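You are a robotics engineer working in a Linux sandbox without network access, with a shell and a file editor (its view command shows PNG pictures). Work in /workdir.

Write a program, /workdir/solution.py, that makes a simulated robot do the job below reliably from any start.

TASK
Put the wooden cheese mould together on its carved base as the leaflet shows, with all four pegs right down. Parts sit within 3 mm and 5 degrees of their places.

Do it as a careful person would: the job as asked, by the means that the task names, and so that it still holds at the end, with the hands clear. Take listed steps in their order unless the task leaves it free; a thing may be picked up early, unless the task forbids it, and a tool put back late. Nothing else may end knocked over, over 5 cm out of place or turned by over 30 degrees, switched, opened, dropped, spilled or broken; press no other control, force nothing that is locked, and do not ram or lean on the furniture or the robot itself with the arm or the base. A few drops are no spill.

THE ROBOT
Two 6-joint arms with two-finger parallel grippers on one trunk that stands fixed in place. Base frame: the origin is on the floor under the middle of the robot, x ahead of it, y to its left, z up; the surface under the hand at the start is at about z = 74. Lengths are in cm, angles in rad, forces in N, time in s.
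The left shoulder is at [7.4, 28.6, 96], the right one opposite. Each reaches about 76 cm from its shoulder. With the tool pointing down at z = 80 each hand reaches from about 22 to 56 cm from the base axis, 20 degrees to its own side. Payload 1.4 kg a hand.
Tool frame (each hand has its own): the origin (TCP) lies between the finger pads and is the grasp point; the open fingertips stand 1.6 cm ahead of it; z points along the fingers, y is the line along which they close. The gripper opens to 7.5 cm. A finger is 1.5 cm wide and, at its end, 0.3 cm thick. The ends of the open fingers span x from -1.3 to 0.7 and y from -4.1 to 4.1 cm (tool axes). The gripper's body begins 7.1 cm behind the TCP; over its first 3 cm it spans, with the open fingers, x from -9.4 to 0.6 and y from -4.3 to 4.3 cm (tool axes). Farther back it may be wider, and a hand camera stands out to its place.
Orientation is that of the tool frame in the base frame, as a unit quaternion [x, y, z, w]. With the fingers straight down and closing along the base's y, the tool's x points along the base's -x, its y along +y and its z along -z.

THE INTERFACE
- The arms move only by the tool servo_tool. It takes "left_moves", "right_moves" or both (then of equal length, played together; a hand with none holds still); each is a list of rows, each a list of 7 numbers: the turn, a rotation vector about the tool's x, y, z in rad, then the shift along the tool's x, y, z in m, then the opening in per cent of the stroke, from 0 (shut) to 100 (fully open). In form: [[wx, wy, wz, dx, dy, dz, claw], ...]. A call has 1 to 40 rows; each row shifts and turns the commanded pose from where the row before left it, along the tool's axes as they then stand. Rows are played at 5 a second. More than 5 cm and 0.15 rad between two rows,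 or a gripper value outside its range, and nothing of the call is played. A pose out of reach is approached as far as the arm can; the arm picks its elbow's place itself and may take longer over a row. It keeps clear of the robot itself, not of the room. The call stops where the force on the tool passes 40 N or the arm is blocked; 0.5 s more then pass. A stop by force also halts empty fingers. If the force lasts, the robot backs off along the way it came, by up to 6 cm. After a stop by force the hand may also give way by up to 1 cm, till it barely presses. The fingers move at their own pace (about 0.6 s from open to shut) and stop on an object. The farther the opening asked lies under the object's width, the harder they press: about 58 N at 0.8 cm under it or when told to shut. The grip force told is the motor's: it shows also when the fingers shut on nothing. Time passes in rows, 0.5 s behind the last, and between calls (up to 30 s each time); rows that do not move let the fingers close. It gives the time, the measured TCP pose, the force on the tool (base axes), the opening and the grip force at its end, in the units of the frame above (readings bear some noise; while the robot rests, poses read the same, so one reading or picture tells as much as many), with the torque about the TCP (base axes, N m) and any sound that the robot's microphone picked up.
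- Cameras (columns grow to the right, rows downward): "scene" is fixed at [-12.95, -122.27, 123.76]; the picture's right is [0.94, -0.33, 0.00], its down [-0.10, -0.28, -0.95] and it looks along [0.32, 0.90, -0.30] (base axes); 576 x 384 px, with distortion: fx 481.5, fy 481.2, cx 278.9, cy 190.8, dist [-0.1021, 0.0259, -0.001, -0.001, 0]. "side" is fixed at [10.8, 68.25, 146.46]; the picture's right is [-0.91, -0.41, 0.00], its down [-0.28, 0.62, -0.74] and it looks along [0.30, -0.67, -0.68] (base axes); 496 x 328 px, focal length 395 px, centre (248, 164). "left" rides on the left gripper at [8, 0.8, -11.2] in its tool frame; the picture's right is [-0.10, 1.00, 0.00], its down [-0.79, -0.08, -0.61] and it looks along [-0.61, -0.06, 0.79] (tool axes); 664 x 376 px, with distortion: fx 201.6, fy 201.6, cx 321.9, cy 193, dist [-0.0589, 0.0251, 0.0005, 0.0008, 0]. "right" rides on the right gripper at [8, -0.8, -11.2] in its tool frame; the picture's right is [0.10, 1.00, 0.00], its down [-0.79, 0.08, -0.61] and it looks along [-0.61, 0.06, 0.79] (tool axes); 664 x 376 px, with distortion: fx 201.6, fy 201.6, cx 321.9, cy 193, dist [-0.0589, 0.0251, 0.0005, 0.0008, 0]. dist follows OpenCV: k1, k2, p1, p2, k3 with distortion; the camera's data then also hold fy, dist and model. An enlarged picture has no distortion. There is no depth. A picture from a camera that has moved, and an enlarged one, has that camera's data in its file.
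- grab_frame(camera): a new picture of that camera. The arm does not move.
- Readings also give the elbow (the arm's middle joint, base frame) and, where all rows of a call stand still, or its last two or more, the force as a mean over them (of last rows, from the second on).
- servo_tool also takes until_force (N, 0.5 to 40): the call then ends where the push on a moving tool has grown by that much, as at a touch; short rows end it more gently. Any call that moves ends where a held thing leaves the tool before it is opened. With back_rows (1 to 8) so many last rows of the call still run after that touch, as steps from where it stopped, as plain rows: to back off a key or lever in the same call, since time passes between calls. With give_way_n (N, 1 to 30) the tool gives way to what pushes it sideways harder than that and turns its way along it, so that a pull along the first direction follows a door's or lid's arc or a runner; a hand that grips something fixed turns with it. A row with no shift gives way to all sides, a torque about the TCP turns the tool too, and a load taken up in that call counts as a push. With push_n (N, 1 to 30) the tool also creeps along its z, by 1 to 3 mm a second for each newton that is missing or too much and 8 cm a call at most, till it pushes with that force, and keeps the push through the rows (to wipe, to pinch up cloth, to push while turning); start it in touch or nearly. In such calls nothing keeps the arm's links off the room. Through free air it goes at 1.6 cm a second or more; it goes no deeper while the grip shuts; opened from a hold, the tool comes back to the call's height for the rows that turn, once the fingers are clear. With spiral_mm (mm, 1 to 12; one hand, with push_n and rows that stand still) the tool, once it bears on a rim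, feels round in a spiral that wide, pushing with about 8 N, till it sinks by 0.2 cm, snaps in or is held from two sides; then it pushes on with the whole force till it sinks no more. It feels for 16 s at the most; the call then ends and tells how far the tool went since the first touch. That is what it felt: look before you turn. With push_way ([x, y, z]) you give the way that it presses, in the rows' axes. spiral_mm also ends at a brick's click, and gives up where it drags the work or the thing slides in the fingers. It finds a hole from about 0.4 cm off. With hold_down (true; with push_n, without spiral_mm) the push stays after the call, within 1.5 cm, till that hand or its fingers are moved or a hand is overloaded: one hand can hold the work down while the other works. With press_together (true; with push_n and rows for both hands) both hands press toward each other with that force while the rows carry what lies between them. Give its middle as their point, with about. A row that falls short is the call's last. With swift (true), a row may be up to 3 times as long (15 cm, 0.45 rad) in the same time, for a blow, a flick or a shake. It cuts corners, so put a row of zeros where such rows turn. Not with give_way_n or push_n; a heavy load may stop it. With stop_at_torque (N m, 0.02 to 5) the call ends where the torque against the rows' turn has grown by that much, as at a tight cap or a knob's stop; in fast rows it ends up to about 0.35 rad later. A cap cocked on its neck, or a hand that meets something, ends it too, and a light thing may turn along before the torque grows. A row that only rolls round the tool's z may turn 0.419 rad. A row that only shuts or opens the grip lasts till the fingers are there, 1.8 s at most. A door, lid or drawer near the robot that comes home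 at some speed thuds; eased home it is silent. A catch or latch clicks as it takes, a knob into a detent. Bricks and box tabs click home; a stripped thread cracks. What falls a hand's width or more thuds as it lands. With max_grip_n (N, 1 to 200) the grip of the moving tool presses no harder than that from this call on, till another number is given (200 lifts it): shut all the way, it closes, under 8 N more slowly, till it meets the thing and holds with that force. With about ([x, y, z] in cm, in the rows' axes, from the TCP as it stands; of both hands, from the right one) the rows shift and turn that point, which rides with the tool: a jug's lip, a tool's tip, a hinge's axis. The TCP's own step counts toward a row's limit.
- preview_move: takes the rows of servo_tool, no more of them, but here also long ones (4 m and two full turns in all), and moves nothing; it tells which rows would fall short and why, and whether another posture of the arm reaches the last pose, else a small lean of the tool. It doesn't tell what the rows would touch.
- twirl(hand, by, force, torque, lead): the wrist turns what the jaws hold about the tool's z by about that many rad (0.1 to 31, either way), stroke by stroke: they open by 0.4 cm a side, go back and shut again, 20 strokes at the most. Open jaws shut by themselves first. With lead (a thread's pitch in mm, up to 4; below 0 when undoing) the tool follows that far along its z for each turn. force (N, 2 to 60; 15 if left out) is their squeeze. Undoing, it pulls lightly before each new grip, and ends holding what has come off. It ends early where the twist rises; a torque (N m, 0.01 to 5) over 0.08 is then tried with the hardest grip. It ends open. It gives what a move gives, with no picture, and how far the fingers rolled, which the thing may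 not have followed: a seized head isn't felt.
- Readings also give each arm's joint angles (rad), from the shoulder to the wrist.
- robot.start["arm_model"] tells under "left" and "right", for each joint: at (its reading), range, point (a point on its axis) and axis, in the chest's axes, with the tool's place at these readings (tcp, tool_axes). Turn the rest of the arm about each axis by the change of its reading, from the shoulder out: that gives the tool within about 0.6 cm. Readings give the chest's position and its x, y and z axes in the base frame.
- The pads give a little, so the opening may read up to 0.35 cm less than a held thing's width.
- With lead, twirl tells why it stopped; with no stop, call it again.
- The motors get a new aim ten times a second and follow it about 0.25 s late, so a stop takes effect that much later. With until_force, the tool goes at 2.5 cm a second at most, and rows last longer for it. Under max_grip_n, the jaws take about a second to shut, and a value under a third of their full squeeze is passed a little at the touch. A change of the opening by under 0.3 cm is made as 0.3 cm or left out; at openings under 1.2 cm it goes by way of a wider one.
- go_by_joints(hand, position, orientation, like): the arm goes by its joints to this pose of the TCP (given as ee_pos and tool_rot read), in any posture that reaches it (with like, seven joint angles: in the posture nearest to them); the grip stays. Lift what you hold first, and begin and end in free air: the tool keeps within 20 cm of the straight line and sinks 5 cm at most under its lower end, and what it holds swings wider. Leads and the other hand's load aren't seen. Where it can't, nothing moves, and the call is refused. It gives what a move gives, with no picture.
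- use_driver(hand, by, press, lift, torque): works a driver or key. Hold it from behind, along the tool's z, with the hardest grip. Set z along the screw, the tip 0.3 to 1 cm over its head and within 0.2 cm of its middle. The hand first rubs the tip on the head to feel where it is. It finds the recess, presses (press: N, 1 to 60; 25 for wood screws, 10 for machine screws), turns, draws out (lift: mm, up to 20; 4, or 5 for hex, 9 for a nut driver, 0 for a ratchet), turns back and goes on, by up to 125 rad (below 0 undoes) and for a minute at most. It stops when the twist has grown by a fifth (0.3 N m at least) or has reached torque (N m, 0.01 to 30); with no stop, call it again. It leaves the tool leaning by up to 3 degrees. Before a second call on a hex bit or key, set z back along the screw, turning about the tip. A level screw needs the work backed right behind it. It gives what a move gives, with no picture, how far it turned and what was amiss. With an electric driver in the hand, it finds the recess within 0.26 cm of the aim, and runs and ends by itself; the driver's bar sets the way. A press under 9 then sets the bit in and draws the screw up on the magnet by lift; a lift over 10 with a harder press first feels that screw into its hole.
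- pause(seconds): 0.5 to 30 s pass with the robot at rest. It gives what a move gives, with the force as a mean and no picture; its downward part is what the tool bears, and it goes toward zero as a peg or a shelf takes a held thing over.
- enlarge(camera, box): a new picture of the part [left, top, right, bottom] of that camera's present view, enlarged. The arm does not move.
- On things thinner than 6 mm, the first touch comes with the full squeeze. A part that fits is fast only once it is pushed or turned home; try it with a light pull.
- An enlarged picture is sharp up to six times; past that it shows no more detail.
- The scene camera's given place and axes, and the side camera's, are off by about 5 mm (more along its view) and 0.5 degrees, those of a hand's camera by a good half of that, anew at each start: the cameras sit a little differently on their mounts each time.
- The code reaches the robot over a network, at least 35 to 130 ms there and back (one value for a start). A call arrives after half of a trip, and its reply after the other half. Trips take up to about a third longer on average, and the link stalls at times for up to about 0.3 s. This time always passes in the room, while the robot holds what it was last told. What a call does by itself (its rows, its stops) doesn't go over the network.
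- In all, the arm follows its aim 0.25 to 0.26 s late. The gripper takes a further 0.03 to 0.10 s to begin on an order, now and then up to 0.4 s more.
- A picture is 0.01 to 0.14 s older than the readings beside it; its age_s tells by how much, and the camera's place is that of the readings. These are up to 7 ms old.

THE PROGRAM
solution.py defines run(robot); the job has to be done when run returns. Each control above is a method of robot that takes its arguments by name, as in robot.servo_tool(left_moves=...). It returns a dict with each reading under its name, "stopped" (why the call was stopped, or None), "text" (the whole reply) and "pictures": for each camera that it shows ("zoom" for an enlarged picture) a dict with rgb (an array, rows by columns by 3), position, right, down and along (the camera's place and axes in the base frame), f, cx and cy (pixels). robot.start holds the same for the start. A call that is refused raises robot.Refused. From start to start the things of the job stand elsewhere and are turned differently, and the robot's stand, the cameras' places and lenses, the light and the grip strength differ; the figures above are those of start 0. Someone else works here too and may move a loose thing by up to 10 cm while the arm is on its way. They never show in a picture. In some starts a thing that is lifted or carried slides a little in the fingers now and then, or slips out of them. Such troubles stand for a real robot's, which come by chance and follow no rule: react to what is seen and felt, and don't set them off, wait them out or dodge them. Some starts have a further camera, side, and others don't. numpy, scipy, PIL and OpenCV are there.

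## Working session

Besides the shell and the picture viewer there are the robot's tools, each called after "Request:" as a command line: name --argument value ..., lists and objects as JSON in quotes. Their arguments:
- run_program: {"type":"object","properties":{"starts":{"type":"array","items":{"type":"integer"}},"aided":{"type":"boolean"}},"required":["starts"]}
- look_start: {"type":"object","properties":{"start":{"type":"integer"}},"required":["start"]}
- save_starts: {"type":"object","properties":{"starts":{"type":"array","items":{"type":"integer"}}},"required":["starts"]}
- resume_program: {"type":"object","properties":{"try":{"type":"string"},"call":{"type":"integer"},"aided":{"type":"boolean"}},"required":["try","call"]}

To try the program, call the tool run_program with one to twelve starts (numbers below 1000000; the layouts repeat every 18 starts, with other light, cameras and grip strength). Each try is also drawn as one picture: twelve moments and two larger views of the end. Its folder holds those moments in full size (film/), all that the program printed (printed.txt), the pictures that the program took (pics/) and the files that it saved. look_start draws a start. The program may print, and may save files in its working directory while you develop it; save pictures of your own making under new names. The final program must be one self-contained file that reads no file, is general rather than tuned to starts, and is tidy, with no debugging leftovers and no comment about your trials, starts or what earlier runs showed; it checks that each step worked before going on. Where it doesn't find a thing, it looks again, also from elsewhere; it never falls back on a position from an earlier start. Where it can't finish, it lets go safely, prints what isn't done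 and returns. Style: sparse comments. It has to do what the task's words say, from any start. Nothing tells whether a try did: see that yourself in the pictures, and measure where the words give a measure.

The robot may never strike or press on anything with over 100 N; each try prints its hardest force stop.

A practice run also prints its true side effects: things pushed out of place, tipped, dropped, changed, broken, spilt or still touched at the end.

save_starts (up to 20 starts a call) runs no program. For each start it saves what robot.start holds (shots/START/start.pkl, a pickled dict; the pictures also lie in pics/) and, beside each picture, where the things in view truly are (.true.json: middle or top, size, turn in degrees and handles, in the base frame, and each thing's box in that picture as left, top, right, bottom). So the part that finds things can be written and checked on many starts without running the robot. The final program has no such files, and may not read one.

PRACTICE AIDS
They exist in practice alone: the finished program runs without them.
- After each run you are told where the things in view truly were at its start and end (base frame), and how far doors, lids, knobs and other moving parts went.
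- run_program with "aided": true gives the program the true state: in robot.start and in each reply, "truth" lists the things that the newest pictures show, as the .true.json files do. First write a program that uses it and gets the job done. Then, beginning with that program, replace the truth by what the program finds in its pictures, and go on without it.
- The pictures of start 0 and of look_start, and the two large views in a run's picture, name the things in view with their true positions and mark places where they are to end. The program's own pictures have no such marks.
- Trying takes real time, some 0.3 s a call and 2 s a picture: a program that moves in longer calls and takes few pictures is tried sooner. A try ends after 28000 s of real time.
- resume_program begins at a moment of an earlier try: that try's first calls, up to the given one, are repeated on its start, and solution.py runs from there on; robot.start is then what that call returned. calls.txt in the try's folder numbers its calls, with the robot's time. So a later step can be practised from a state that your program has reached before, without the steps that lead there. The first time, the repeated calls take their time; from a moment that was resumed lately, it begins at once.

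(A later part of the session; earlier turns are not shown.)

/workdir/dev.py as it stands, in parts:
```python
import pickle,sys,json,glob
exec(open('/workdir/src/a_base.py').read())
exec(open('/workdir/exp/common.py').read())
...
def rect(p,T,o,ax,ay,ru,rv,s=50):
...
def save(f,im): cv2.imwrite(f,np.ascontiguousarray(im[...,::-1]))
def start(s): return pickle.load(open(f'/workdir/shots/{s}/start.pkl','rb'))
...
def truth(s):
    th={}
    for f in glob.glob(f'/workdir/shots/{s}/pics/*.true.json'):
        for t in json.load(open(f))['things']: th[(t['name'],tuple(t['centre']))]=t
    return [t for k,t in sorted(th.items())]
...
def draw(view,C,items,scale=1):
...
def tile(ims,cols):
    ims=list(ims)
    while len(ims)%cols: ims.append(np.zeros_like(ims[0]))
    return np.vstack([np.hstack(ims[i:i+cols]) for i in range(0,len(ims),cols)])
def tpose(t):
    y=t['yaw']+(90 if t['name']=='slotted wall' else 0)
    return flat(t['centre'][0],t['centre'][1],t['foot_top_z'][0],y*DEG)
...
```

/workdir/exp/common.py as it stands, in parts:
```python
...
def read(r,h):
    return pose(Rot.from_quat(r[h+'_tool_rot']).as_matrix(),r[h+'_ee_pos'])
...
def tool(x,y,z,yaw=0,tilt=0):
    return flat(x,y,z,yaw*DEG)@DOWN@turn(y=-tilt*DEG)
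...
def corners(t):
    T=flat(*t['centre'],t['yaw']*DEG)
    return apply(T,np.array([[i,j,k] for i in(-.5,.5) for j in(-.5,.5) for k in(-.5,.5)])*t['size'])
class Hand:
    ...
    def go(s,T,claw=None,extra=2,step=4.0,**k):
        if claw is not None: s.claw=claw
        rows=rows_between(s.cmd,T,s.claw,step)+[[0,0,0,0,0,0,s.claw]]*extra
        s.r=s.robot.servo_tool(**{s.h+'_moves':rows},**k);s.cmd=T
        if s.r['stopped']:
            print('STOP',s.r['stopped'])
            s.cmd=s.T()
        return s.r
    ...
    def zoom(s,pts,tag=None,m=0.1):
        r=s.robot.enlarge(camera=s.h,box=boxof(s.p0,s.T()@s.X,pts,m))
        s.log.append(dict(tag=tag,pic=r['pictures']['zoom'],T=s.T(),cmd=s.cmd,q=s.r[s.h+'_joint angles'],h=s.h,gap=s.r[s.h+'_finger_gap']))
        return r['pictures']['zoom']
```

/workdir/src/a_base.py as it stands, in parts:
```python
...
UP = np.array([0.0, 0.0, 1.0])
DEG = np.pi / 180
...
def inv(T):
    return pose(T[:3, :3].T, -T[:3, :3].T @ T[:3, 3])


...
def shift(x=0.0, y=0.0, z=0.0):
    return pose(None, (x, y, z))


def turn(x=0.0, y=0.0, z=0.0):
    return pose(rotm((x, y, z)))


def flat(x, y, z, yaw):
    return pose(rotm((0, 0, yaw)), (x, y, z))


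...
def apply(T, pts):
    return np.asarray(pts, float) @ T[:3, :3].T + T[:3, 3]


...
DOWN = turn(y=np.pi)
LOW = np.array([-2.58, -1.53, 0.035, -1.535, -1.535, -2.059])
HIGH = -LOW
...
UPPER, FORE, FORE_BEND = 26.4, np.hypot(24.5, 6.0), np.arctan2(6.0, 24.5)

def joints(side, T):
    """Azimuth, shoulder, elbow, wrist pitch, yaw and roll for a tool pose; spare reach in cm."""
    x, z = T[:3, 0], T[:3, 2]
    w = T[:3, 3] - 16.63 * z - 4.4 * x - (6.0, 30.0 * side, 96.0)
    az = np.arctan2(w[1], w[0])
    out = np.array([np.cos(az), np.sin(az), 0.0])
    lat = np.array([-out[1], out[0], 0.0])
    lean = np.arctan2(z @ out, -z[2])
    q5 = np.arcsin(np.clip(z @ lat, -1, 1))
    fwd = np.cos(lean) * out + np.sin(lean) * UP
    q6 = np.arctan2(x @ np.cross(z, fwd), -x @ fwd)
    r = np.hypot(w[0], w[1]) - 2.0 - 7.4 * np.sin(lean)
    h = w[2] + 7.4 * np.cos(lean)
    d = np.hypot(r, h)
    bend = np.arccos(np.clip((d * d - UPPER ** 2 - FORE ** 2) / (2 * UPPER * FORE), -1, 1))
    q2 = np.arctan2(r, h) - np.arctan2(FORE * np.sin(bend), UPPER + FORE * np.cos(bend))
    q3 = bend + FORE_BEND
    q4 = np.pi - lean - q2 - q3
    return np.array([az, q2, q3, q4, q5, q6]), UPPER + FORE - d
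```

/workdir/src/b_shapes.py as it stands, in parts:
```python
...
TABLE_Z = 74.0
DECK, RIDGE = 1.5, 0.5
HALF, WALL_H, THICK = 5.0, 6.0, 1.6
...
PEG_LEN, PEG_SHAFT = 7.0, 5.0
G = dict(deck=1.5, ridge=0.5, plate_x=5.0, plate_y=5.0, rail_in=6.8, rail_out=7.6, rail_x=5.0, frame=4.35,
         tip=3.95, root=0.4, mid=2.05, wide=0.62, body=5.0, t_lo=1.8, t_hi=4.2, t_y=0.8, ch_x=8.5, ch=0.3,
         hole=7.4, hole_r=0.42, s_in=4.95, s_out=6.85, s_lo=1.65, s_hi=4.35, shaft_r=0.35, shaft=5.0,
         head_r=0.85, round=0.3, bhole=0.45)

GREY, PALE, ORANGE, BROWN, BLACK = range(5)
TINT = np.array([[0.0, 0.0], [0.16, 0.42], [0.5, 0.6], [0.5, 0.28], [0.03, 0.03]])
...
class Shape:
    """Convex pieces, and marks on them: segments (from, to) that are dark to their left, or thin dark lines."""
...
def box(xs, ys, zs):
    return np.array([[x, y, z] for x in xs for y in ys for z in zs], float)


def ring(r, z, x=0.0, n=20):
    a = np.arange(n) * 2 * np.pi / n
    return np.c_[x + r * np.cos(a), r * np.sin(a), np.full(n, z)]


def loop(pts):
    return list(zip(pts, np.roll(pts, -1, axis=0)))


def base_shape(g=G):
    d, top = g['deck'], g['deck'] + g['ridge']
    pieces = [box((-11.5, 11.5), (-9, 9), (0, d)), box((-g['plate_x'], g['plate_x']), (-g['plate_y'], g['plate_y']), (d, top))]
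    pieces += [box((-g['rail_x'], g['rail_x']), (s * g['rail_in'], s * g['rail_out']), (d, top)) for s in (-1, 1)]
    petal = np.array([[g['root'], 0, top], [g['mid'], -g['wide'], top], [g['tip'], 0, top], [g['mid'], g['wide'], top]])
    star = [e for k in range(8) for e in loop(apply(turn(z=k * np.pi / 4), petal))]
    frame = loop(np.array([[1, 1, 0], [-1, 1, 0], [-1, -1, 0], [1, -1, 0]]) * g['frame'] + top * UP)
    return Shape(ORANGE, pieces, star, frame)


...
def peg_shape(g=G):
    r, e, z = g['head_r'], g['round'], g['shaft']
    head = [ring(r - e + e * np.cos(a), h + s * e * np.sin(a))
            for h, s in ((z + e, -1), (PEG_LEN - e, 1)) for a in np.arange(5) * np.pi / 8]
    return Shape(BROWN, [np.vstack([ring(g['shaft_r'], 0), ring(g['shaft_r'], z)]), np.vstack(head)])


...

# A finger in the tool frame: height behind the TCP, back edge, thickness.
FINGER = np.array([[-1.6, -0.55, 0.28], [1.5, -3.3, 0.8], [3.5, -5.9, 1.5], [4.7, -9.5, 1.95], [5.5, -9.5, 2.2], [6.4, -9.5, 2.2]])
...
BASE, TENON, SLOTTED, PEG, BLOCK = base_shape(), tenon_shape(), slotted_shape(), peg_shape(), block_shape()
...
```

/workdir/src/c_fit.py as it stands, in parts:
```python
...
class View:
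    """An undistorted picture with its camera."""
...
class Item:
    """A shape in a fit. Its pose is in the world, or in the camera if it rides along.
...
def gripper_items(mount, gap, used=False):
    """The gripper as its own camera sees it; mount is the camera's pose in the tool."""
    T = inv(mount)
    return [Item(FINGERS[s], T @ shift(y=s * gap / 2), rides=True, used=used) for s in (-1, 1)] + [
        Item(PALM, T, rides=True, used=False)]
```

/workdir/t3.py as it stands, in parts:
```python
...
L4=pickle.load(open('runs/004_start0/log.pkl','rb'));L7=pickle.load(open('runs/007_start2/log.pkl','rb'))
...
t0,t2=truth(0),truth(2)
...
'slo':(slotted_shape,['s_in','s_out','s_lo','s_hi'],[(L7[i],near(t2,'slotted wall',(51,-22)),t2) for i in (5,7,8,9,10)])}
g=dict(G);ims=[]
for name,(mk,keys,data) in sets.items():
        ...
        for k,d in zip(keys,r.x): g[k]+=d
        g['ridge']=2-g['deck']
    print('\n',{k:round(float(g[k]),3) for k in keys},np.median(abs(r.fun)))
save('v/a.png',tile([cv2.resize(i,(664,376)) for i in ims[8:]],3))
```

View /workdir/v/a.png

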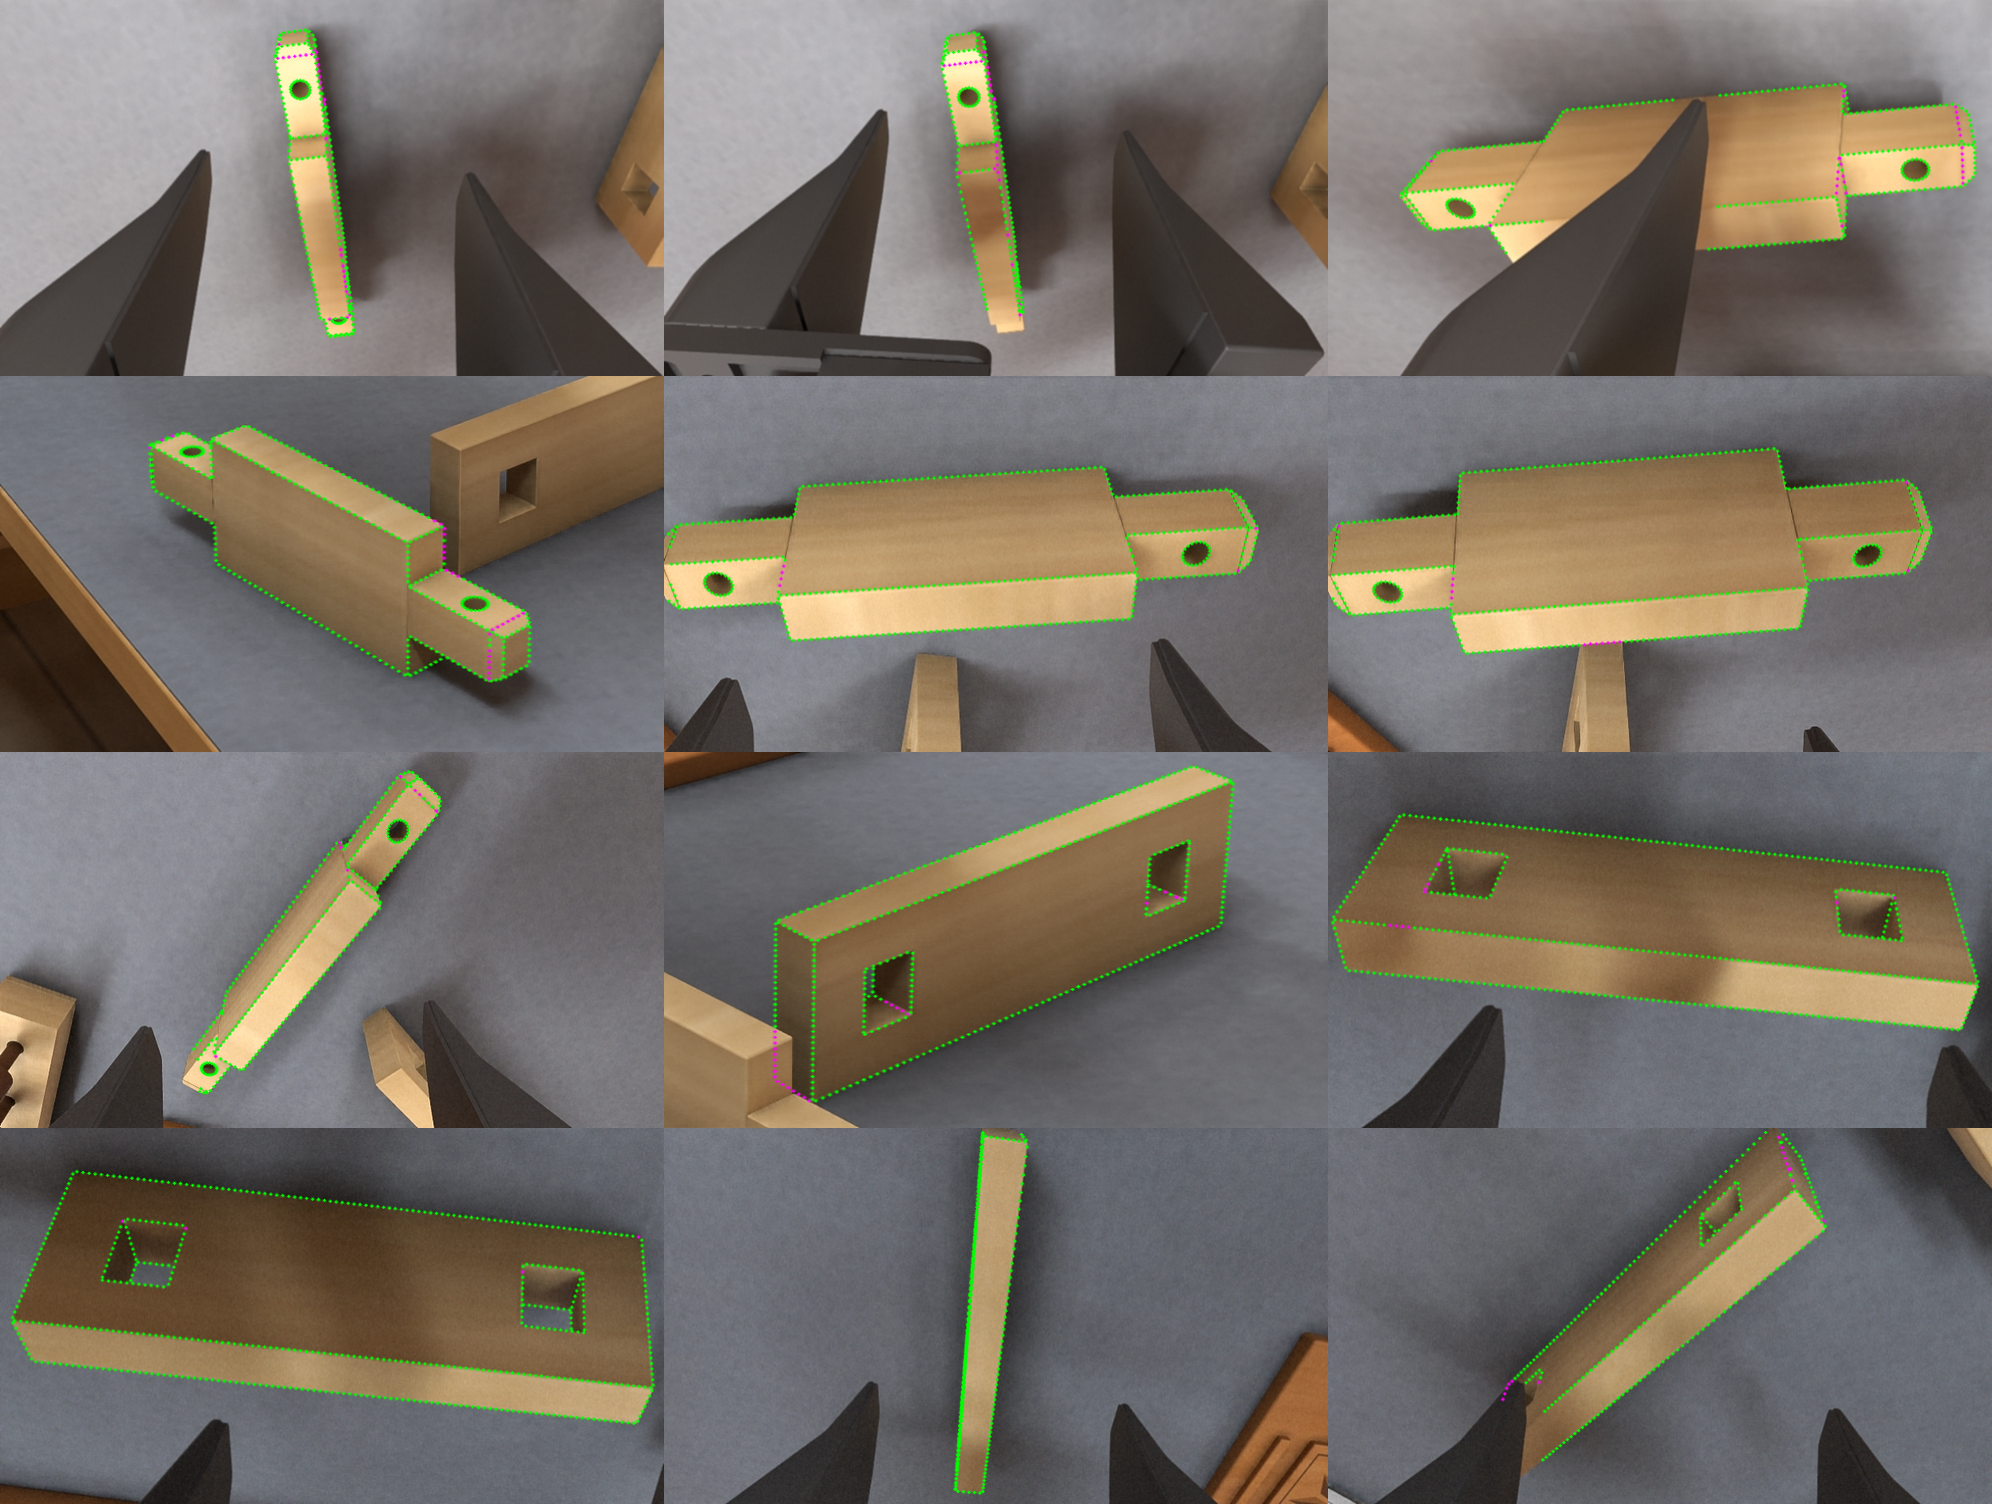

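```bash
cd /workdir; python3 - <<'EOF'
s=open('src/b_shapes.py').read()
s=s.replace("d, top = g['deck'], g['deck'] + g['ridge']","d, top = g['deck'], 2.0")
s=s.replace("rail_in=6.8, rail_out=7.6, rail_x=5.0, frame=4.35","rail_in=6.75, rail_out=7.5, rail_x=4.96, frame=4.3")
s=s.replace("tip=3.95, root=0.4, mid=2.05, wide=0.62, body=5.0, t_lo=1.8, t_hi=4.2, t_y=0.8, ch_x=8.5, ch=0.3","tip=3.97, root=0.35, mid=2.0, wide=0.6, body=5.0, t_lo=1.9, t_hi=4.1, t_y=0.8, ch_x=8.6, ch=0.22")
s=s.replace("hole=7.4, hole_r=0.42, s_in=4.95, s_out=6.85, s_lo=1.65, s_hi=4.35","hole=7.2, hole_r=0.41, s_in=4.92, s_out=6.72, s_lo=1.75, s_hi=4.25")
s=s.replace("box((-11.5, 11.5), (-9, 9), (0, d))","box((-g['bx'], g['bx']), (-g['by'], g['by']), (0, d))").replace("G = dict(","G = dict(bx=11.5, by=9.0, ")
open('src/b_shapes.py','w').write(s)
s=open('t3.py').read()
a=s.index("sets={");b=s.index("g=dict(G)")
s=s[:a]+"""
Z=[dict(pic={**json.load(open(f'runs/002_start0/pics/00{i}_zoom.json')),'rgb':cv2.imread(f'runs/002_start0/pics/00{i}_zoom.png')[...,::-1]},T=np.eye(4),gap=7.5) for i in (3,5)]
def pegs(g):
    p=peg_shape(g)
    return p
sets={'base':(base_shape,['by','deck','plate_x','plate_y','rail_in','rail_out','rail_x','frame','tip','root','mid','wide'],[(l,t0[0],t0) for l in L4[:8]+Z])}
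"""+s[b:]
s=s.replace("        g['ridge']=2-g['deck']\n","").replace("ims[8:]],3","ims[8:]],2")
open('t3b.py','w').write(s)
EOF
python3 t3b.py; cat > t4.py <<'EOF'
from dev import *
L7=pickle.load(open('runs/007_start2/log.pkl','rb'));tr=truth(2)
ims=[]
for i in (6,11,12):
    l=L7[i];v=View(l['pic'])
    B=tpose([t for t in tr if t['name']=='peg block'][0])
    items=[Item(BLOCK,B)]+[Item(PEG,B@shift(x,0,.5),[.05,.05,.2,.01,.01,0]) for x in(-6,-2,2,6)]+(gripper_items(inv(l['T'])@v.C,l['gap']) if i>6 else [])
    C,_=fit(v,v.C,items,[1,1,1,.05,.05,.05],B,(60,40,24,12,6,4))
    print([(round(it.share,2),(inv(B)@it.T)[:3,3]) for it in items[:5]])
    ims.append(cv2.resize(draw(v,C,items),(664,376)))
    if i!=11:
        it=items[4 if i==6 else 2];e=(inv(it.T)@C)[:3,3];ax=np.array([-e[1],e[0],0]);ax/=np.linalg.norm(ax)
        ims.append(cv2.resize(rect(l['pic'],inv(C)@it.T,(0,0,0),ax,(0,0,1),(-4.42,4.42),(2.2,7.2),75),(664,376)))
save('v/a.png',tile(ims,3))
EOF
python3 t4.py
```

```text
base 0.98 base 0.97 base 0.97 base 0.97 base 0.96 base 0.95 base 0.99 base 0.95 base 0.92 base 0.75 
 {'by': 8.989, 'deck': 1.308, 'plate_x': 4.92, 'plate_y': 4.924, 'rail_in': 6.723, 'rail_out': 7.416, 'rail_x': 4.922, 'frame': 4.266, 'tip': 3.945, 'root': 0.34, 'mid': 1.976, 'wide': 0.598} 0.1813020247473709
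[(np.float64(0.95), array([ 0., -0., -0.])), (np.float64(0.98), array([-6.  ,  0.01,  0.54])), (np.float64(0.96), array([-2.  ,  0.  ,  0.54])), (np.float64(0.96), array([ 2.  , -0.  ,  0.54])), (np.float64(0.96), array([ 6.  , -0.  ,  0.55]))]
[(np.float64(1.0), array([-0.,  0., -0.])), (np.float64(0.96), array([-5.99, -0.01,  0.54])), (np.float64(0.88), array([-1.99, -0.01,  0.54])), (np.float64(0.91), array([ 2.  , -0.01,  0.55])), (np.float64(0.91), array([ 5.99, -0.02,  0.55]))]
[(np.float64(0.99), array([-0.,  0., -0.])), (np.float64(0.88), array([-6. ,  0. ,  0.5])), (np.float64(0.94), array([-1.98, -0.  ,  0.52])), (np.float64(0.81), array([ 2.02, -0.01,  0.53])), (np.float64(0.84), array([ 6.02, -0.  ,  0.51]))]
```

View /workdir/v/a.png

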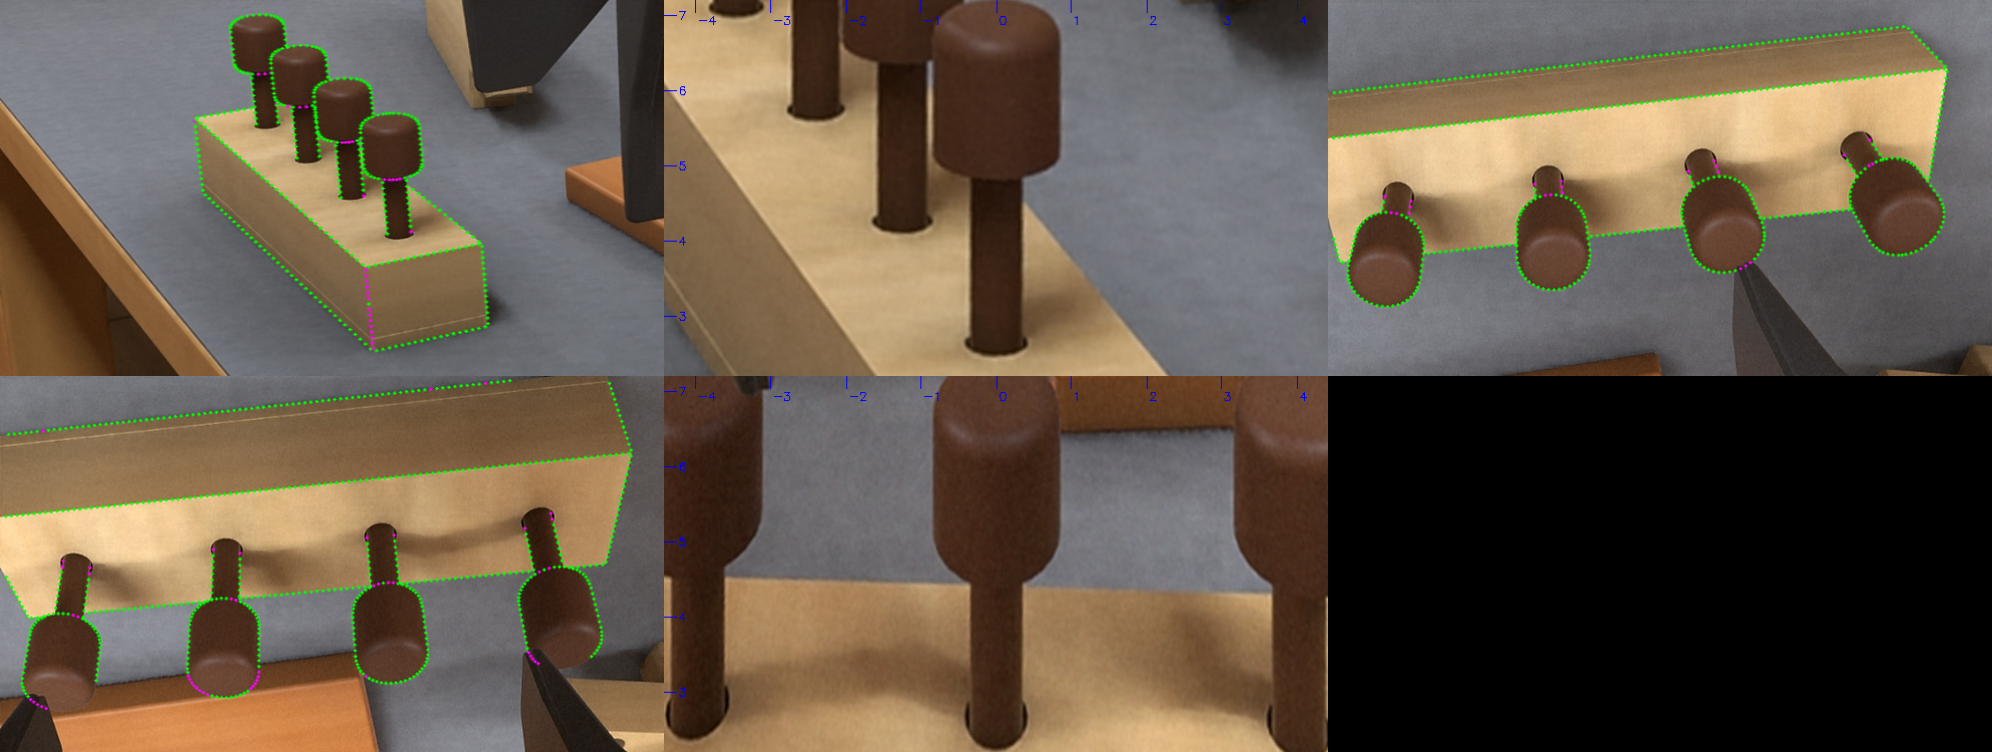

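```bash
cd /workdir; python3 - <<'EOF'
s=open('src/b_shapes.py').read()
a=s.index("DECK, RIDGE");b=s.index("GREY, PALE")
s=s[:a]+"""DECK, BASE_H = 1.4, 2.0
WALL_H, THICK = 6.0, 1.6
SEAT = 5.82
HOLE_X, TENON_TOP = 7.2, 4.1
PEG_LEN, PEG_SHAFT = 7.0, 5.2
BLOCK_HOLES = (-6, -2, 2, 6)

"""+s[b:]
a=s.index("def base_shape");b=s.index("# A finger in")
s=s[:a]+'''def base_shape():
    z = (DECK, BASE_H)
    pieces = [box((-11.5, 11.5), (-9, 9), (0, DECK)), box((-4.92, 4.92), (-4.92, 4.92), z)]
    pieces += [box((-4.92, 4.92), (s * 6.72, s * 7.42), z) for s in (-1, 1)]
    petal = np.array([[0.34, 0, 0], [1.98, -0.6, 0], [3.95, 0, 0], [1.98, 0.6, 0]]) + BASE_H * UP
    star = [e for k in range(8) for e in loop(apply(turn(z=k * np.pi / 4), petal))]
    frame = loop(np.array([[1, 1, 0], [-1, 1, 0], [-1, -1, 0], [1, -1, 0]]) * 4.27 + BASE_H * UP)
    return Shape(ORANGE, pieces, star, frame)


def tenon_shape():
    pieces, holes = [box((-5, 5), (-0.8, 0.8), (0, WALL_H))], []
    for s in (-1, 1):
        pieces.append(np.vstack([box((s * 5, s * 8.6), (-0.8, 0.8), (1.9, TENON_TOP)), box((s * 9,), (-0.58, 0.58), (2.12, 3.88))]))
        holes += loop(ring(0.41, TENON_TOP, s * HOLE_X))
    return Shape(PALE, pieces, holes)


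def slotted_shape():
    y, z = (-0.8, 0.8), (1.75, 4.25)
    pieces = [box((-8.6, 8.6), y, (0, z[0])), box((-8.6, 8.6), y, (z[1], WALL_H)), box((-4.92, 4.92), y, z)]
    return Shape(PALE, pieces + [box((s * 6.72, s * 8.6), y, z) for s in (-1, 1)])


def peg_shape():
    head = [ring(0.84, PEG_SHAFT)] + [ring(0.62 + 0.22 * np.cos(a), PEG_LEN - 0.22 + 0.22 * np.sin(a)) for a in np.arange(5) * np.pi / 8]
    return Shape(BROWN, [np.vstack([ring(0.35, 0), ring(0.35, PEG_SHAFT)]), np.vstack(head)])


def block_shape():
    return Shape(PALE, [box((-8, 8), (-1.8, 1.8), (0, 3.2))], [e for x in BLOCK_HOLES for e in loop(ring(0.41, 3.2, x))])


'''+s[s.index("# A finger in"):]
open('src/b_shapes.py','w').write(s)
s=open('src/a_base.py').read()
a=s.index("def joints")
s=s[:a]+'''def joints(side, T):
    """Azimuth, shoulder, elbow, wrist pitch, yaw and roll for tool poses; and the spare reach in cm."""
    x, z = T[..., :3, 0], T[..., :3, 2]
    w = T[..., :3, 3] - 16.63 * z - 4.4 * x - (6.0, 30.0 * side, 96.0)
    az = np.arctan2(w[..., 1], w[..., 0])
    out = np.stack([np.cos(az), np.sin(az), 0 * az], -1)
    lean = np.arctan2((z * out).sum(-1), -z[..., 2])
    q5 = np.arcsin(np.clip(z[..., 1] * out[..., 0] - z[..., 0] * out[..., 1], -1, 1))
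    fwd = np.cos(lean)[..., None] * out + np.sin(lean)[..., None] * UP
    q6 = np.arctan2((x * np.cross(z, fwd)).sum(-1), -(x * fwd).sum(-1))
    r = np.hypot(w[..., 0], w[..., 1]) - 2.0 - 7.4 * np.sin(lean)
    h = w[..., 2] + 7.4 * np.cos(lean)
    d = np.hypot(r, h)
    bend = np.arccos(np.clip((d * d - UPPER ** 2 - FORE ** 2) / (2 * UPPER * FORE), -1, 1))
    q2 = np.arctan2(r, h) - np.arctan2(FORE * np.sin(bend), UPPER + FORE * np.cos(bend))
    q3 = bend + FORE_BEND
    return np.stack([az, q2, q3, np.pi - lean - q2 - q3, q5, q6], -1), UPPER + FORE - d


def tool_pose(side, q):
    T = flat(6.0, 30.0 * side, 96.0, q[0]) @ shift(2.0) @ turn(y=q[1]) @ shift(z=UPPER) @ turn(y=q[2] - np.pi / 2)
    T = T @ shift(24.5, 0, 6.0) @ turn(y=q[3] - np.pi / 2) @ shift(z=-7.4) @ turn(x=q[4]) @ turn(z=q[5])
    return T @ shift(-4.4, 0, -16.63) @ DOWN


def leeway(side, T):
    """How far tool poses lie inside the arm's reach, in about cm; below 0 they are out of it."""
    q, spare = joints(side, T)
    return np.minimum(spare, 20 * np.minimum(q - LOW, HIGH - q).min(-1))
'''
open('src/a_base.py','w').write(s)
EOF
cat > t5.py <<'EOF'
from dev import *
T=tool(35,-12,85,33,20)@turn(x=.2);print(abs(tool_pose(-1,joints(-1,T)[0])-T).max())
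def grasps(tilts,offs,z):
    return np.array([turn(z=e)@shift(o,0,z)@DOWN@turn(y=-t*DEG) for e in(0,np.pi) for o in offs for t in tilts])
def score(B,tmax,arms=(1,-1)):
    tl=np.arange(-tmax,tmax+1,5)
    out=[]
    for s in(-1,1):
        G=grasps(tl,(-2.5,0,2.5),5.3);P=B@shift(0,s*SEAT,DECK)
        out.append(max(np.minimum(leeway(a,P@G),leeway(a,shift(z=3)@P@G)).max() for a in arms))
    for s in(-1,1):
        G=grasps(tl,(-3,0,3),5.3);P=B@flat(s*5.8,0,DECK,np.pi/2);P2=B@flat(s*10.5,0,DECK,np.pi/2)
        out.append(max(np.min([leeway(a,P@G),leeway(a,P2@G),leeway(a,shift(z=2)@P2@G)],0).max() for a in arms))
    G=np.array([turn(z=e*DEG)@DOWN@turn(y=-t*DEG) for e in range(0,360,15) for t in tl if t>=0])
    for s in(-1,1):
      for u in(-1,1):
        P=B@shift(s*7.2,u*SEAT,8.5)
        out.append(max(np.minimum(leeway(a,P@G),leeway(a,shift(z=4.5)@P@G)).max() for a in arms))
    return np.array(out)
for s in range(18):
    tr=truth(s);B=tpose(tr[0])
    pk=[]
    for t in tr:
        if 'wall' in t['name']:
            a=1 if t['centre'][1]>tr[0]['centre'][1] else -1
            pk.append([leeway(a,tpose(t)@grasps(np.arange(-m,m+1,5),(-2.5,0,2.5),5.3)).max() for m in(0,30)])
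    print(s,tr[0]['centre'][:2],tr[0]['yaw'],'t15',score(B,15).round(0),'t30',score(B,30).round(0),'pick',np.array(pk).round(0).T.tolist())
EOF
python3 t5.py
```

```text
7.105427357601002e-15
0 [41.7, -7.4] 173.0 t15 [ 9. 16.  4. 18.  2.  8. 11. 18.] t30 [13. 19.  7. 18.  8. 14. 17. 18.] pick [[18.0, 14.0, 12.0, 18.0], [18.0, 14.0, 16.0, 19.0]]
1 [55.3, 11.1] -59.0 t15 [ 6. -1.  8. -3.  9.  2. -2. -7.] t30 [11.  3. 11.  0. 15.  8.  4. -2.] pick [[11.0, 1.0, 19.0, 14.0], [19.0, 12.0, 19.0, 17.0]]
2 [57.3, 6.7] 6.0 t15 [ -4.   3.   4.  -8.  -1.   6. -10.  -6.] t30 [ 2.  8.  7. -6.  6. 12. -5. -0.] pick [[5.0, -5.0, 15.0, 11.0], [18.0, 7.0, 17.0, 13.0]]
3 [44.2, -3.0] 127.0 t15 [ 4. 11.  9.  9. -0. 11.  8. 11.] t30 [10. 13. 15. 16.  6. 17. 14. 17.] pick [[14.0, 15.0, 8.0, 9.0], [17.0, 20.0, 14.0, 13.0]]
4 [58.2, 0.9] -105.0 t15 [ 1. -4. -1. -0.  1. -9.  2. -6.] t30 [ 4. -2.  5.  4.  7. -4.  8. -0.] pick [[8.0, -3.0, 13.0, 13.0], [8.0, 4.0, 19.0, 16.0]]
5 [51.1, -12.7] 90.0 t15 [ 2. 10. 11.  4.  1. 12. -3.  7.] t30 [ 2. 12. 17.  9.  8. 18.  3. 13.] pick [[10.0, 8.0, 18.0, 7.0], [19.0, 20.0, 18.0, 20.0]]
6 [51.8, 0.1] 165.0 t15 [ 3.  5. -3.  7. -6. -2.  7.  7.] t30 [ 9.  9. -2. 10. -0.  4. 13. 13.] pick [[11.0, 4.0, 13.0, 9.0], [19.0, 14.0, 20.0, 19.0]]
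7 [46.7, 3.7] -170.0 t15 [11.  6. -0. 12.  3. -3. 13.  9.] t30 [15. 12.  2. 16.  9.  3. 19. 15.] pick [[10.0, 4.0, 18.0, 15.0], [13.0, 9.0, 18.0, 18.0]]
8 [37.5, 7.3] -174.0 t15 [19. 12.  8. 18. 11.  5. 17. 14.] t30 [19. 16. 10. 18. 17. 11. 17. 19.] pick [[8.0, 13.0, 13.0, 17.0], [13.0, 17.0, 17.0, 20.0]]
9 [56.8, 7.3] 16.0 t15 [ -4.   4.   5.  -5.  -1.   7. -10.  -4.] t30 [ 2.  9.  9. -2.  5. 13. -5.  2.] pick [[5.0, -3.0, 15.0, 16.0], [5.0, 4.0, 16.0, 16.0]]
10 [58.5, -2.3] -111.0 t15 [  0.  -3.  -3.   1.  -2. -11.   3.  -4.] t30 [ 5. -3.  3.  5.  5. -6.  9.  1.] pick [[9.0, 2.0, 14.0, 15.0], [13.0, 5.0, 15.0, 19.0]]
11 [38.9, 9.6] 169.0 t15 [19. 14.  6. 18.  9.  5. 17. 17.] t30 [19. 19.  7. 18. 15. 12. 17. 19.] pick [[18.0, 13.0, 11.0, 13.0], [18.0, 19.0, 16.0, 16.0]]
12 [49.8, 0.0] -86.0 t15 [ 6.  1.  7.  7.  9. -1.  8. -2.] t30 [10.  1. 12. 12. 15.  6. 15.  4.] pick [[9.0, -2.0, 13.0, 14.0], [20.0, 6.0, 20.0, 16.0]]
13 [41.8, -1.0] -79.0 t15 [13.  5. 13. 13. 14.  7. 15.  4.] t30 [17.  8. 17. 19. 19. 13. 19. 11.] pick [[18.0, 17.0, 14.0, 16.0], [20.0, 19.0, 17.0, 18.0]]
14 [44.1, -2.2] 32.0 t15 [ 9.  9. 11.  3. 13. 12. -1.  6.] t30 [16. 15. 15.  8. 19. 18.  5. 12.] pick [[15.0, 14.0, 9.0, 18.0], [20.0, 20.0, 14.0, 18.0]]
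15 [47.6, 10.9] -53.0 t15 [13.  7. 14.  1. 15. 10.  3. -2.] t30 [18. 12. 17.  6. 19. 16.  9.  5.] pick [[18.0, 13.0, 18.0, 6.0], [19.0, 13.0, 18.0, 18.0]]
16 [42.4, 6.2] -52.0 t15 [14. 10. 16.  6. 17. 13.  8.  1.] t30 [19. 16. 16. 12. 19. 19. 14.  7.] pick [[18.0, 7.0, 18.0, 18.0], [20.0, 19.0, 18.0, 18.0]]
17 [48.4, -5.3] -79.0 t15 [10.  0.  5. 10.  7. -1. 11.  0.] t30 [11.  1.  9. 16. 13.  6. 17.  7.] pick [[12.0, 7.0, 13.0, 18.0], [20.0, 8.0, 17.0, 20.0]]
```

```bash
cd /workdir; cat > exp/e5.py <<'EOF'
def run(robot):
    R=Hand(robot,'right');L=Hand(robot,'left')
    base=robot.start['truth'][0]
    L.go(tool(25,35,97,0))
    c=base['centre']
    T0=tool(c[0]+1,c[1]-3,87,60);R.go(T0)
    q0=joints(-1,T0)[0]
    for j in range(6):
        for a in (3,1.5,0.75,0,-.75,-1.5,-3,-1.5,0,1.5):
            q=q0.copy();q[j]+=a*DEG*(1 if j<3 else 1.5)
            R.go(tool_pose(-1,q),extra=3);R.zoom(corners(base),j,0.03);R.log[-1]['F']=R.r['right_force']
        R.go(T0)
    pickle.dump(R.log,open('log.pkl','wb'))
EOF
cat src/a_base.py exp/common.py exp/e5.py > solution.py
cat > t6.py <<'EOF'
from dev import *
log=pickle.load(open(sys.argv[1]+'/log.pkl','rb'));B=tpose(truth(int(sys.argv[2]))[0])
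mount=None
for l in log:
    v=View(l['pic'])
    if mount is None: mount=inv(l['T'])@v.C
    items=[Item(BASE,B)]+gripper_items(mount,l['gap'])
    C,sp=fit(v,v.C,items,[1,1,1,.05,.05,.05],l['T'],(40,24,12,6,4))
    qc=joints(-1,l['cmd'])[0];qr=joints(-1,v.C@inv(mount))[0];qt=joints(-1,C@inv(mount))[0]
    j=l['tag']
    print(j,'cmd %.2f'%(qc[j]/DEG),'read-cmd',(qr-qc)/DEG,'true-read',(qt-qr)/DEG)
EOF
```

```text
(no output)
```

Request:
run_program --starts '[0]' --aided true

```text
start 0: the program ran to its end; ended at 102 s after 128 calls; force stops 0; side effects: none; picture: runs/008_start0/film.png
truly, at the start (base frame, cm): carved mould base middle [41.7, -7.4, 75.0], turned 173.0 degrees; tenon wall middle [23.1, 23.0, 77.0], turned -56.0 degrees; slotted wall middle [44.5, 29.7, 77.0], turned 178.0 degrees; tenon wall middle [30.8, -44.8, 77.0], turned -21.0 degrees; slotted wall middle [33.1, -26.1, 77.0], turned -121.0 degrees; mould peg middle [21.9, -0.7, 78.0], turned -89.0 degrees; mould peg middle [22.0, -4.7, 78.0], turned -89.0 degrees; mould peg middle [22.1, -8.7, 78.0], turned -89.0 degrees; mould peg middle [22.1, -12.7, 78.0], turned -89.0 degrees; peg block middle [22.0, -6.7, 75.6], turned -89.0 degrees; leaflet middle [67.3, -5.7, 87.3], turned -92.0 degrees
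truly, at the end (base frame, cm): carved mould base middle [41.7, -7.4, 75.0], turned 173.0 degrees; tenon wall middle [23.1, 23.0, 77.0], turned -56.0 degrees; slotted wall middle [44.5, 29.7, 77.0], turned 178.0 degrees; tenon wall middle [30.8, -44.8, 77.0], turned -21.0 degrees; slotted wall middle [33.1, -26.1, 77.0], turned -121.0 degrees; mould peg middle [21.9, -0.7, 78.0], turned -89.0 degrees; mould peg middle [22.0, -4.7, 78.0], turned -89.0 degrees; mould peg middle [22.1, -8.7, 78.0], turned -89.0 degrees; mould peg middle [22.1, -12.7, 78.0], turned -89.0 degrees; peg block middle [22.0, -6.7, 75.6], turned -89.0 degrees; leaflet middle [67.3, -5.7, 87.3], turned -92.0 degrees
```

```bash
cd /workdir; python3 t6.py $(ls -d runs/* | tail -1) 0
```

```text
0 cmd 34.04 read-cmd [ 0.16 -0.97  0.82  0.13  0.34 -0.65] true-read [-1.47 -0.72  1.33  0.49  1.8   0.2 ]
0 cmd 32.54 read-cmd [ 0.56 -1.01  0.91 -0.13  0.32 -0.67] true-read [-1.16 -0.55  1.01  0.82  1.77  0.27]
0 cmd 31.79 read-cmd [ 0.62 -1.02  0.98 -0.09  0.34 -0.63] true-read [-1.15 -0.65  1.06  0.71  1.72  0.2 ]
0 cmd 31.04 read-cmd [ 0.71 -1.    0.8  -0.12  0.31 -0.64] true-read [-1.15 -0.68  1.04  0.75  1.74  0.17]
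0 cmd 30.29 read-cmd [ 0.67 -0.98  0.79 -0.08  0.3  -0.63] true-read [-1.17 -0.81  1.2   0.58  1.75  0.1 ]
0 cmd 29.54 read-cmd [ 0.7  -0.99  0.79 -0.08  0.29 -0.64] true-read [-1.23 -0.87  1.32  0.45  1.81  0.04]
0 cmd 28.04 read-cmd [ 0.48 -0.97  0.85 -0.16  0.26 -0.61] true-read [-1.26 -0.61  0.88  0.7   1.94  0.2 ]
0 cmd 29.54 read-cmd [-0.49 -0.97  0.62 -0.08  0.28 -0.61] true-read [-1.62 -0.64  1.03  0.58  1.92  0.19]
0 cmd 31.04 read-cmd [-0.26 -0.91  0.52 -0.14  0.3  -0.58] true-read [-1.53 -0.89  1.33  0.54  1.79  0.01]
0 cmd 32.54 read-cmd [-0.39 -0.89  0.4  -0.14  0.33 -0.58] true-read [-1.51 -0.72  1.16  0.77  1.71  0.18]
1 cmd 47.40 read-cmd [ 0.55 -1.41  0.56 -0.01  0.34 -0.58] true-read [-1.19 -0.74  1.1   0.57  1.67  0.18]
1 cmd 45.90 read-cmd [ 0.48  0.02  0.52 -0.01  0.35 -0.55] true-read [-1.15 -0.68  1.15  0.56  1.65  0.14]
1 cmd 45.15 read-cmd [ 0.46  0.72  0.52 -0.04  0.34 -0.56] true-read [-1.17 -0.66  1.21  0.52  1.7   0.13]
1 cmd 44.40 read-cmd [ 0.43  1.43  0.46 -0.03  0.33 -0.55] true-read [-1.16 -0.65  1.27  0.5   1.7   0.1 ]
1 cmd 43.65 read-cmd [ 0.42  1.43  0.38  0.01  0.29 -0.56] true-read [-1.17 -0.67  1.34  0.46  1.76  0.13]
1 cmd 42.90 read-cmd [ 0.39  1.49  0.47 -0.07  0.29 -0.58] true-read [-1.14 -0.6   1.2   0.58  1.74  0.16]
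1 cmd 41.40 read-cmd [ 0.33  1.15  0.43 -0.16  0.28 -0.54] true-read [-1.1  -0.6   1.12  0.77  1.75  0.15]
1 cmd 42.90 read-cmd [ 0.13 -0.29  0.46 -0.18  0.33 -0.48] true-read [-1.16 -0.75  1.22  0.69  1.71  0.12]
1 cmd 44.40 read-cmd [ 0.16 -1.69  0.56 -0.41  0.3  -0.33] true-read [-1.21 -0.85  1.24  0.73  1.73  0.13]
1 cmd 45.90 read-cmd [ 0.15 -1.48  0.55 -0.28  0.29 -0.32] true-read [-1.2  -0.82  1.25  0.58  1.73  0.12]
2 cmd 71.10 read-cmd [ 0.18 -0.08 -0.05 -0.2   0.35 -0.34] true-read [-1.29 -0.93  1.53  0.26  1.7   0.01]
2 cmd 69.60 read-cmd [ 0.15 -0.02  1.14 -0.08  0.27 -0.35] true-read [-1.25 -0.97  1.65  0.15  1.77  0.02]
2 cmd 68.85 read-cmd [ 0.12 -0.06  1.47 -0.22  0.31 -0.35] true-read [-1.24 -0.92  1.56  0.33  1.73  0.03]
2 cmd 68.10 read-cmd [ 0.08 -0.09  1.12 -0.24  0.31 -0.32] true-read [-1.2  -0.75  1.28  0.5   1.73  0.11]
2 cmd 67.35 read-cmd [ 0.11 -0.03  0.99 -0.28  0.31 -0.35] true-read [-1.23 -0.78  1.23  0.57  1.72  0.14]
2 cmd 66.60 read-cmd [ 0.12 -0.06  1.17 -0.3   0.3  -0.32] true-read [-1.24 -0.67  1.11  0.66  1.73  0.15]
2 cmd 65.10 read-cmd [ 0.12 -0.09  0.4  -0.14  0.29 -0.36] true-read [-1.26 -0.58  1.01  0.72  1.79  0.28]
2 cmd 66.60 read-cmd [ 0.08 -0.08 -0.42 -0.23  0.3  -0.37] true-read [-1.2  -0.57  0.96  0.85  1.74  0.28]
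2 cmd 68.10 read-cmd [ 0.11 -0.1   0.23 -0.14  0.3  -0.33] true-read [-1.25 -0.71  1.22  0.59  1.73  0.15]
2 cmd 69.60 read-cmd [ 0.1  -0.   -0.24 -0.04  0.32 -0.35] true-read [-1.26 -0.88  1.44  0.41  1.72  0.12]
3 cmd 72.00 read-cmd [ 0.08 -0.03  0.89 -1.01  0.34 -0.27] true-read [-1.26 -1.    1.59  0.08  1.69 -0.05]
3 cmd 69.75 read-cmd [ 0.06 -0.04  0.84  0.59  0.34 -0.29] true-read [-1.24 -0.97  1.54  0.35  1.68 -0.03]
3 cmd 68.62 read-cmd [ 0.05 -0.07  0.57  0.73  0.33 -0.3 ] true-read [-1.22 -0.91  1.5   0.4   1.69 -0.01]
3 cmd 67.50 read-cmd [ 0.07 -0.03  0.51  1.09  0.3  -0.29] true-read [-1.25 -0.86  1.4   0.53  1.7   0.06]
3 cmd 66.37 read-cmd [ 0.06 -0.05  0.49  0.39  0.26 -0.34] true-read [-1.24 -0.7   1.2   0.7   1.74  0.16]
3 cmd 65.25 read-cmd [ 0.07 -0.08  0.57  0.19  0.26 -0.32] true-read [-1.26 -0.65  1.13  0.75  1.77  0.18]
3 cmd 63.00 read-cmd [ 0.06  0.02  0.42  1.11  0.21 -0.38] true-read [-1.28 -0.7   1.22  0.74  1.87  0.26]
3 cmd 65.25 read-cmd [ 0.06 -0.06  0.48 -1.01  0.25 -0.3 ] true-read [-1.28 -0.63  1.15  0.62  1.82  0.18]
3 cmd 67.50 read-cmd [ 0.05 -0.06  0.48 -0.39  0.28 -0.28] true-read [-1.26 -0.72  1.22  0.43  1.73  0.13]
3 cmd 69.75 read-cmd [ 0.05 -0.09  0.44 -1.    0.32 -0.29] true-read [-1.26 -0.77  1.34  0.28  1.68  0.1 ]
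4 cmd 4.50 read-cmd [ 0.04 -0.06  0.45  0.55 -0.65 -0.31] true-read [-1.26 -0.74  1.23  0.67  1.52  0.14]
4 cmd 2.25 read-cmd [ 0.03 -0.01  0.34  0.63  0.7  -0.28] true-read [-1.26 -0.8   1.33  0.57  1.74  0.11]
4 cmd 1.13 read-cmd [ 0.01 -0.05  0.44  0.57  0.54 -0.28] true-read [-1.24 -0.75  1.2   0.64  1.78  0.12]
4 cmd 0.00 read-cmd [-0.01 -0.08  0.47  0.28  0.68 -0.25] true-read [-1.23 -0.73  1.19  0.7   1.78  0.1 ]
4 cmd -1.12 read-cmd [-0.01 -0.04  0.4   0.42  0.94 -0.23] true-read [-1.23 -0.76  1.21  0.58  1.8   0.09]
4 cmd -2.25 read-cmd [-0.01 -0.08  0.38  0.38  0.83 -0.24] true-read [-1.24 -0.77  1.3   0.56  1.81  0.08]
4 cmd -4.50 read-cmd [ 0.05 -0.06  0.32  0.44  0.79 -0.26] true-read [-1.32 -0.79  1.38  0.47  1.86  0.07]
4 cmd -2.25 read-cmd [ 0.07 -0.07  0.36  0.41 -0.68 -0.28] true-read [-1.33 -0.77  1.29  0.55  1.65  0.12]
4 cmd 0.00 read-cmd [ 0.02 -0.09  0.36  0.4  -0.5  -0.25] true-read [-1.28 -0.75  1.28  0.55  1.6   0.13]
4 cmd 2.25 read-cmd [-0.   -0.11  0.41  0.38 -0.42 -0.27] true-read [-1.26 -0.72  1.19  0.6   1.56  0.14]
5 cmd 33.46 read-cmd [-0.05 -0.08  0.35  0.39  0.71 -0.73] true-read [-1.3  -0.88  1.45  0.39  1.84 -0.02]
5 cmd 31.21 read-cmd [ 0.   -0.05  0.26  0.42  0.53  0.63] true-read [-1.35 -0.9   1.52  0.37  1.85  0.13]
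5 cmd 30.08 read-cmd [-0.07 -0.04  0.27  0.37  0.48  0.9 ] true-read [-1.26 -0.9   1.48  0.44  1.76  0.13]
5 cmd 28.96 read-cmd [ 0.03 -0.07  0.3   0.44  0.46  0.6 ] true-read [-1.33 -0.81  1.32  0.46  1.75  0.19]
5 cmd 27.83 read-cmd [-0.03 -0.08  0.28  0.36  0.49  0.99] true-read [-1.25 -0.75  1.24  0.6   1.68  0.2 ]
5 cmd 26.71 read-cmd [-0.   -0.03  0.2   0.41  0.44  0.77] true-read [-1.26 -0.77  1.27  0.58  1.72  0.22]
5 cmd 24.46 read-cmd [ 0.06 -0.    0.17  0.45  0.41  0.52] true-read [-1.27 -0.68  1.09  0.69  1.71  0.28]
5 cmd 26.71 read-cmd [-0.03 -0.08  0.22  0.37  0.48 -0.64] true-read [-1.21 -0.66  1.11  0.72  1.66  0.18]
5 cmd 28.96 read-cmd [-0.09 -0.1   0.3   0.29  0.48 -0.29] true-read [-1.22 -0.72  1.2   0.65  1.71  0.09]
5 cmd 31.21 read-cmd [-0.03 -0.1   0.27  0.38  0.44 -0.68] true-read [-1.33 -0.84  1.4   0.43  1.79  0.05]
```

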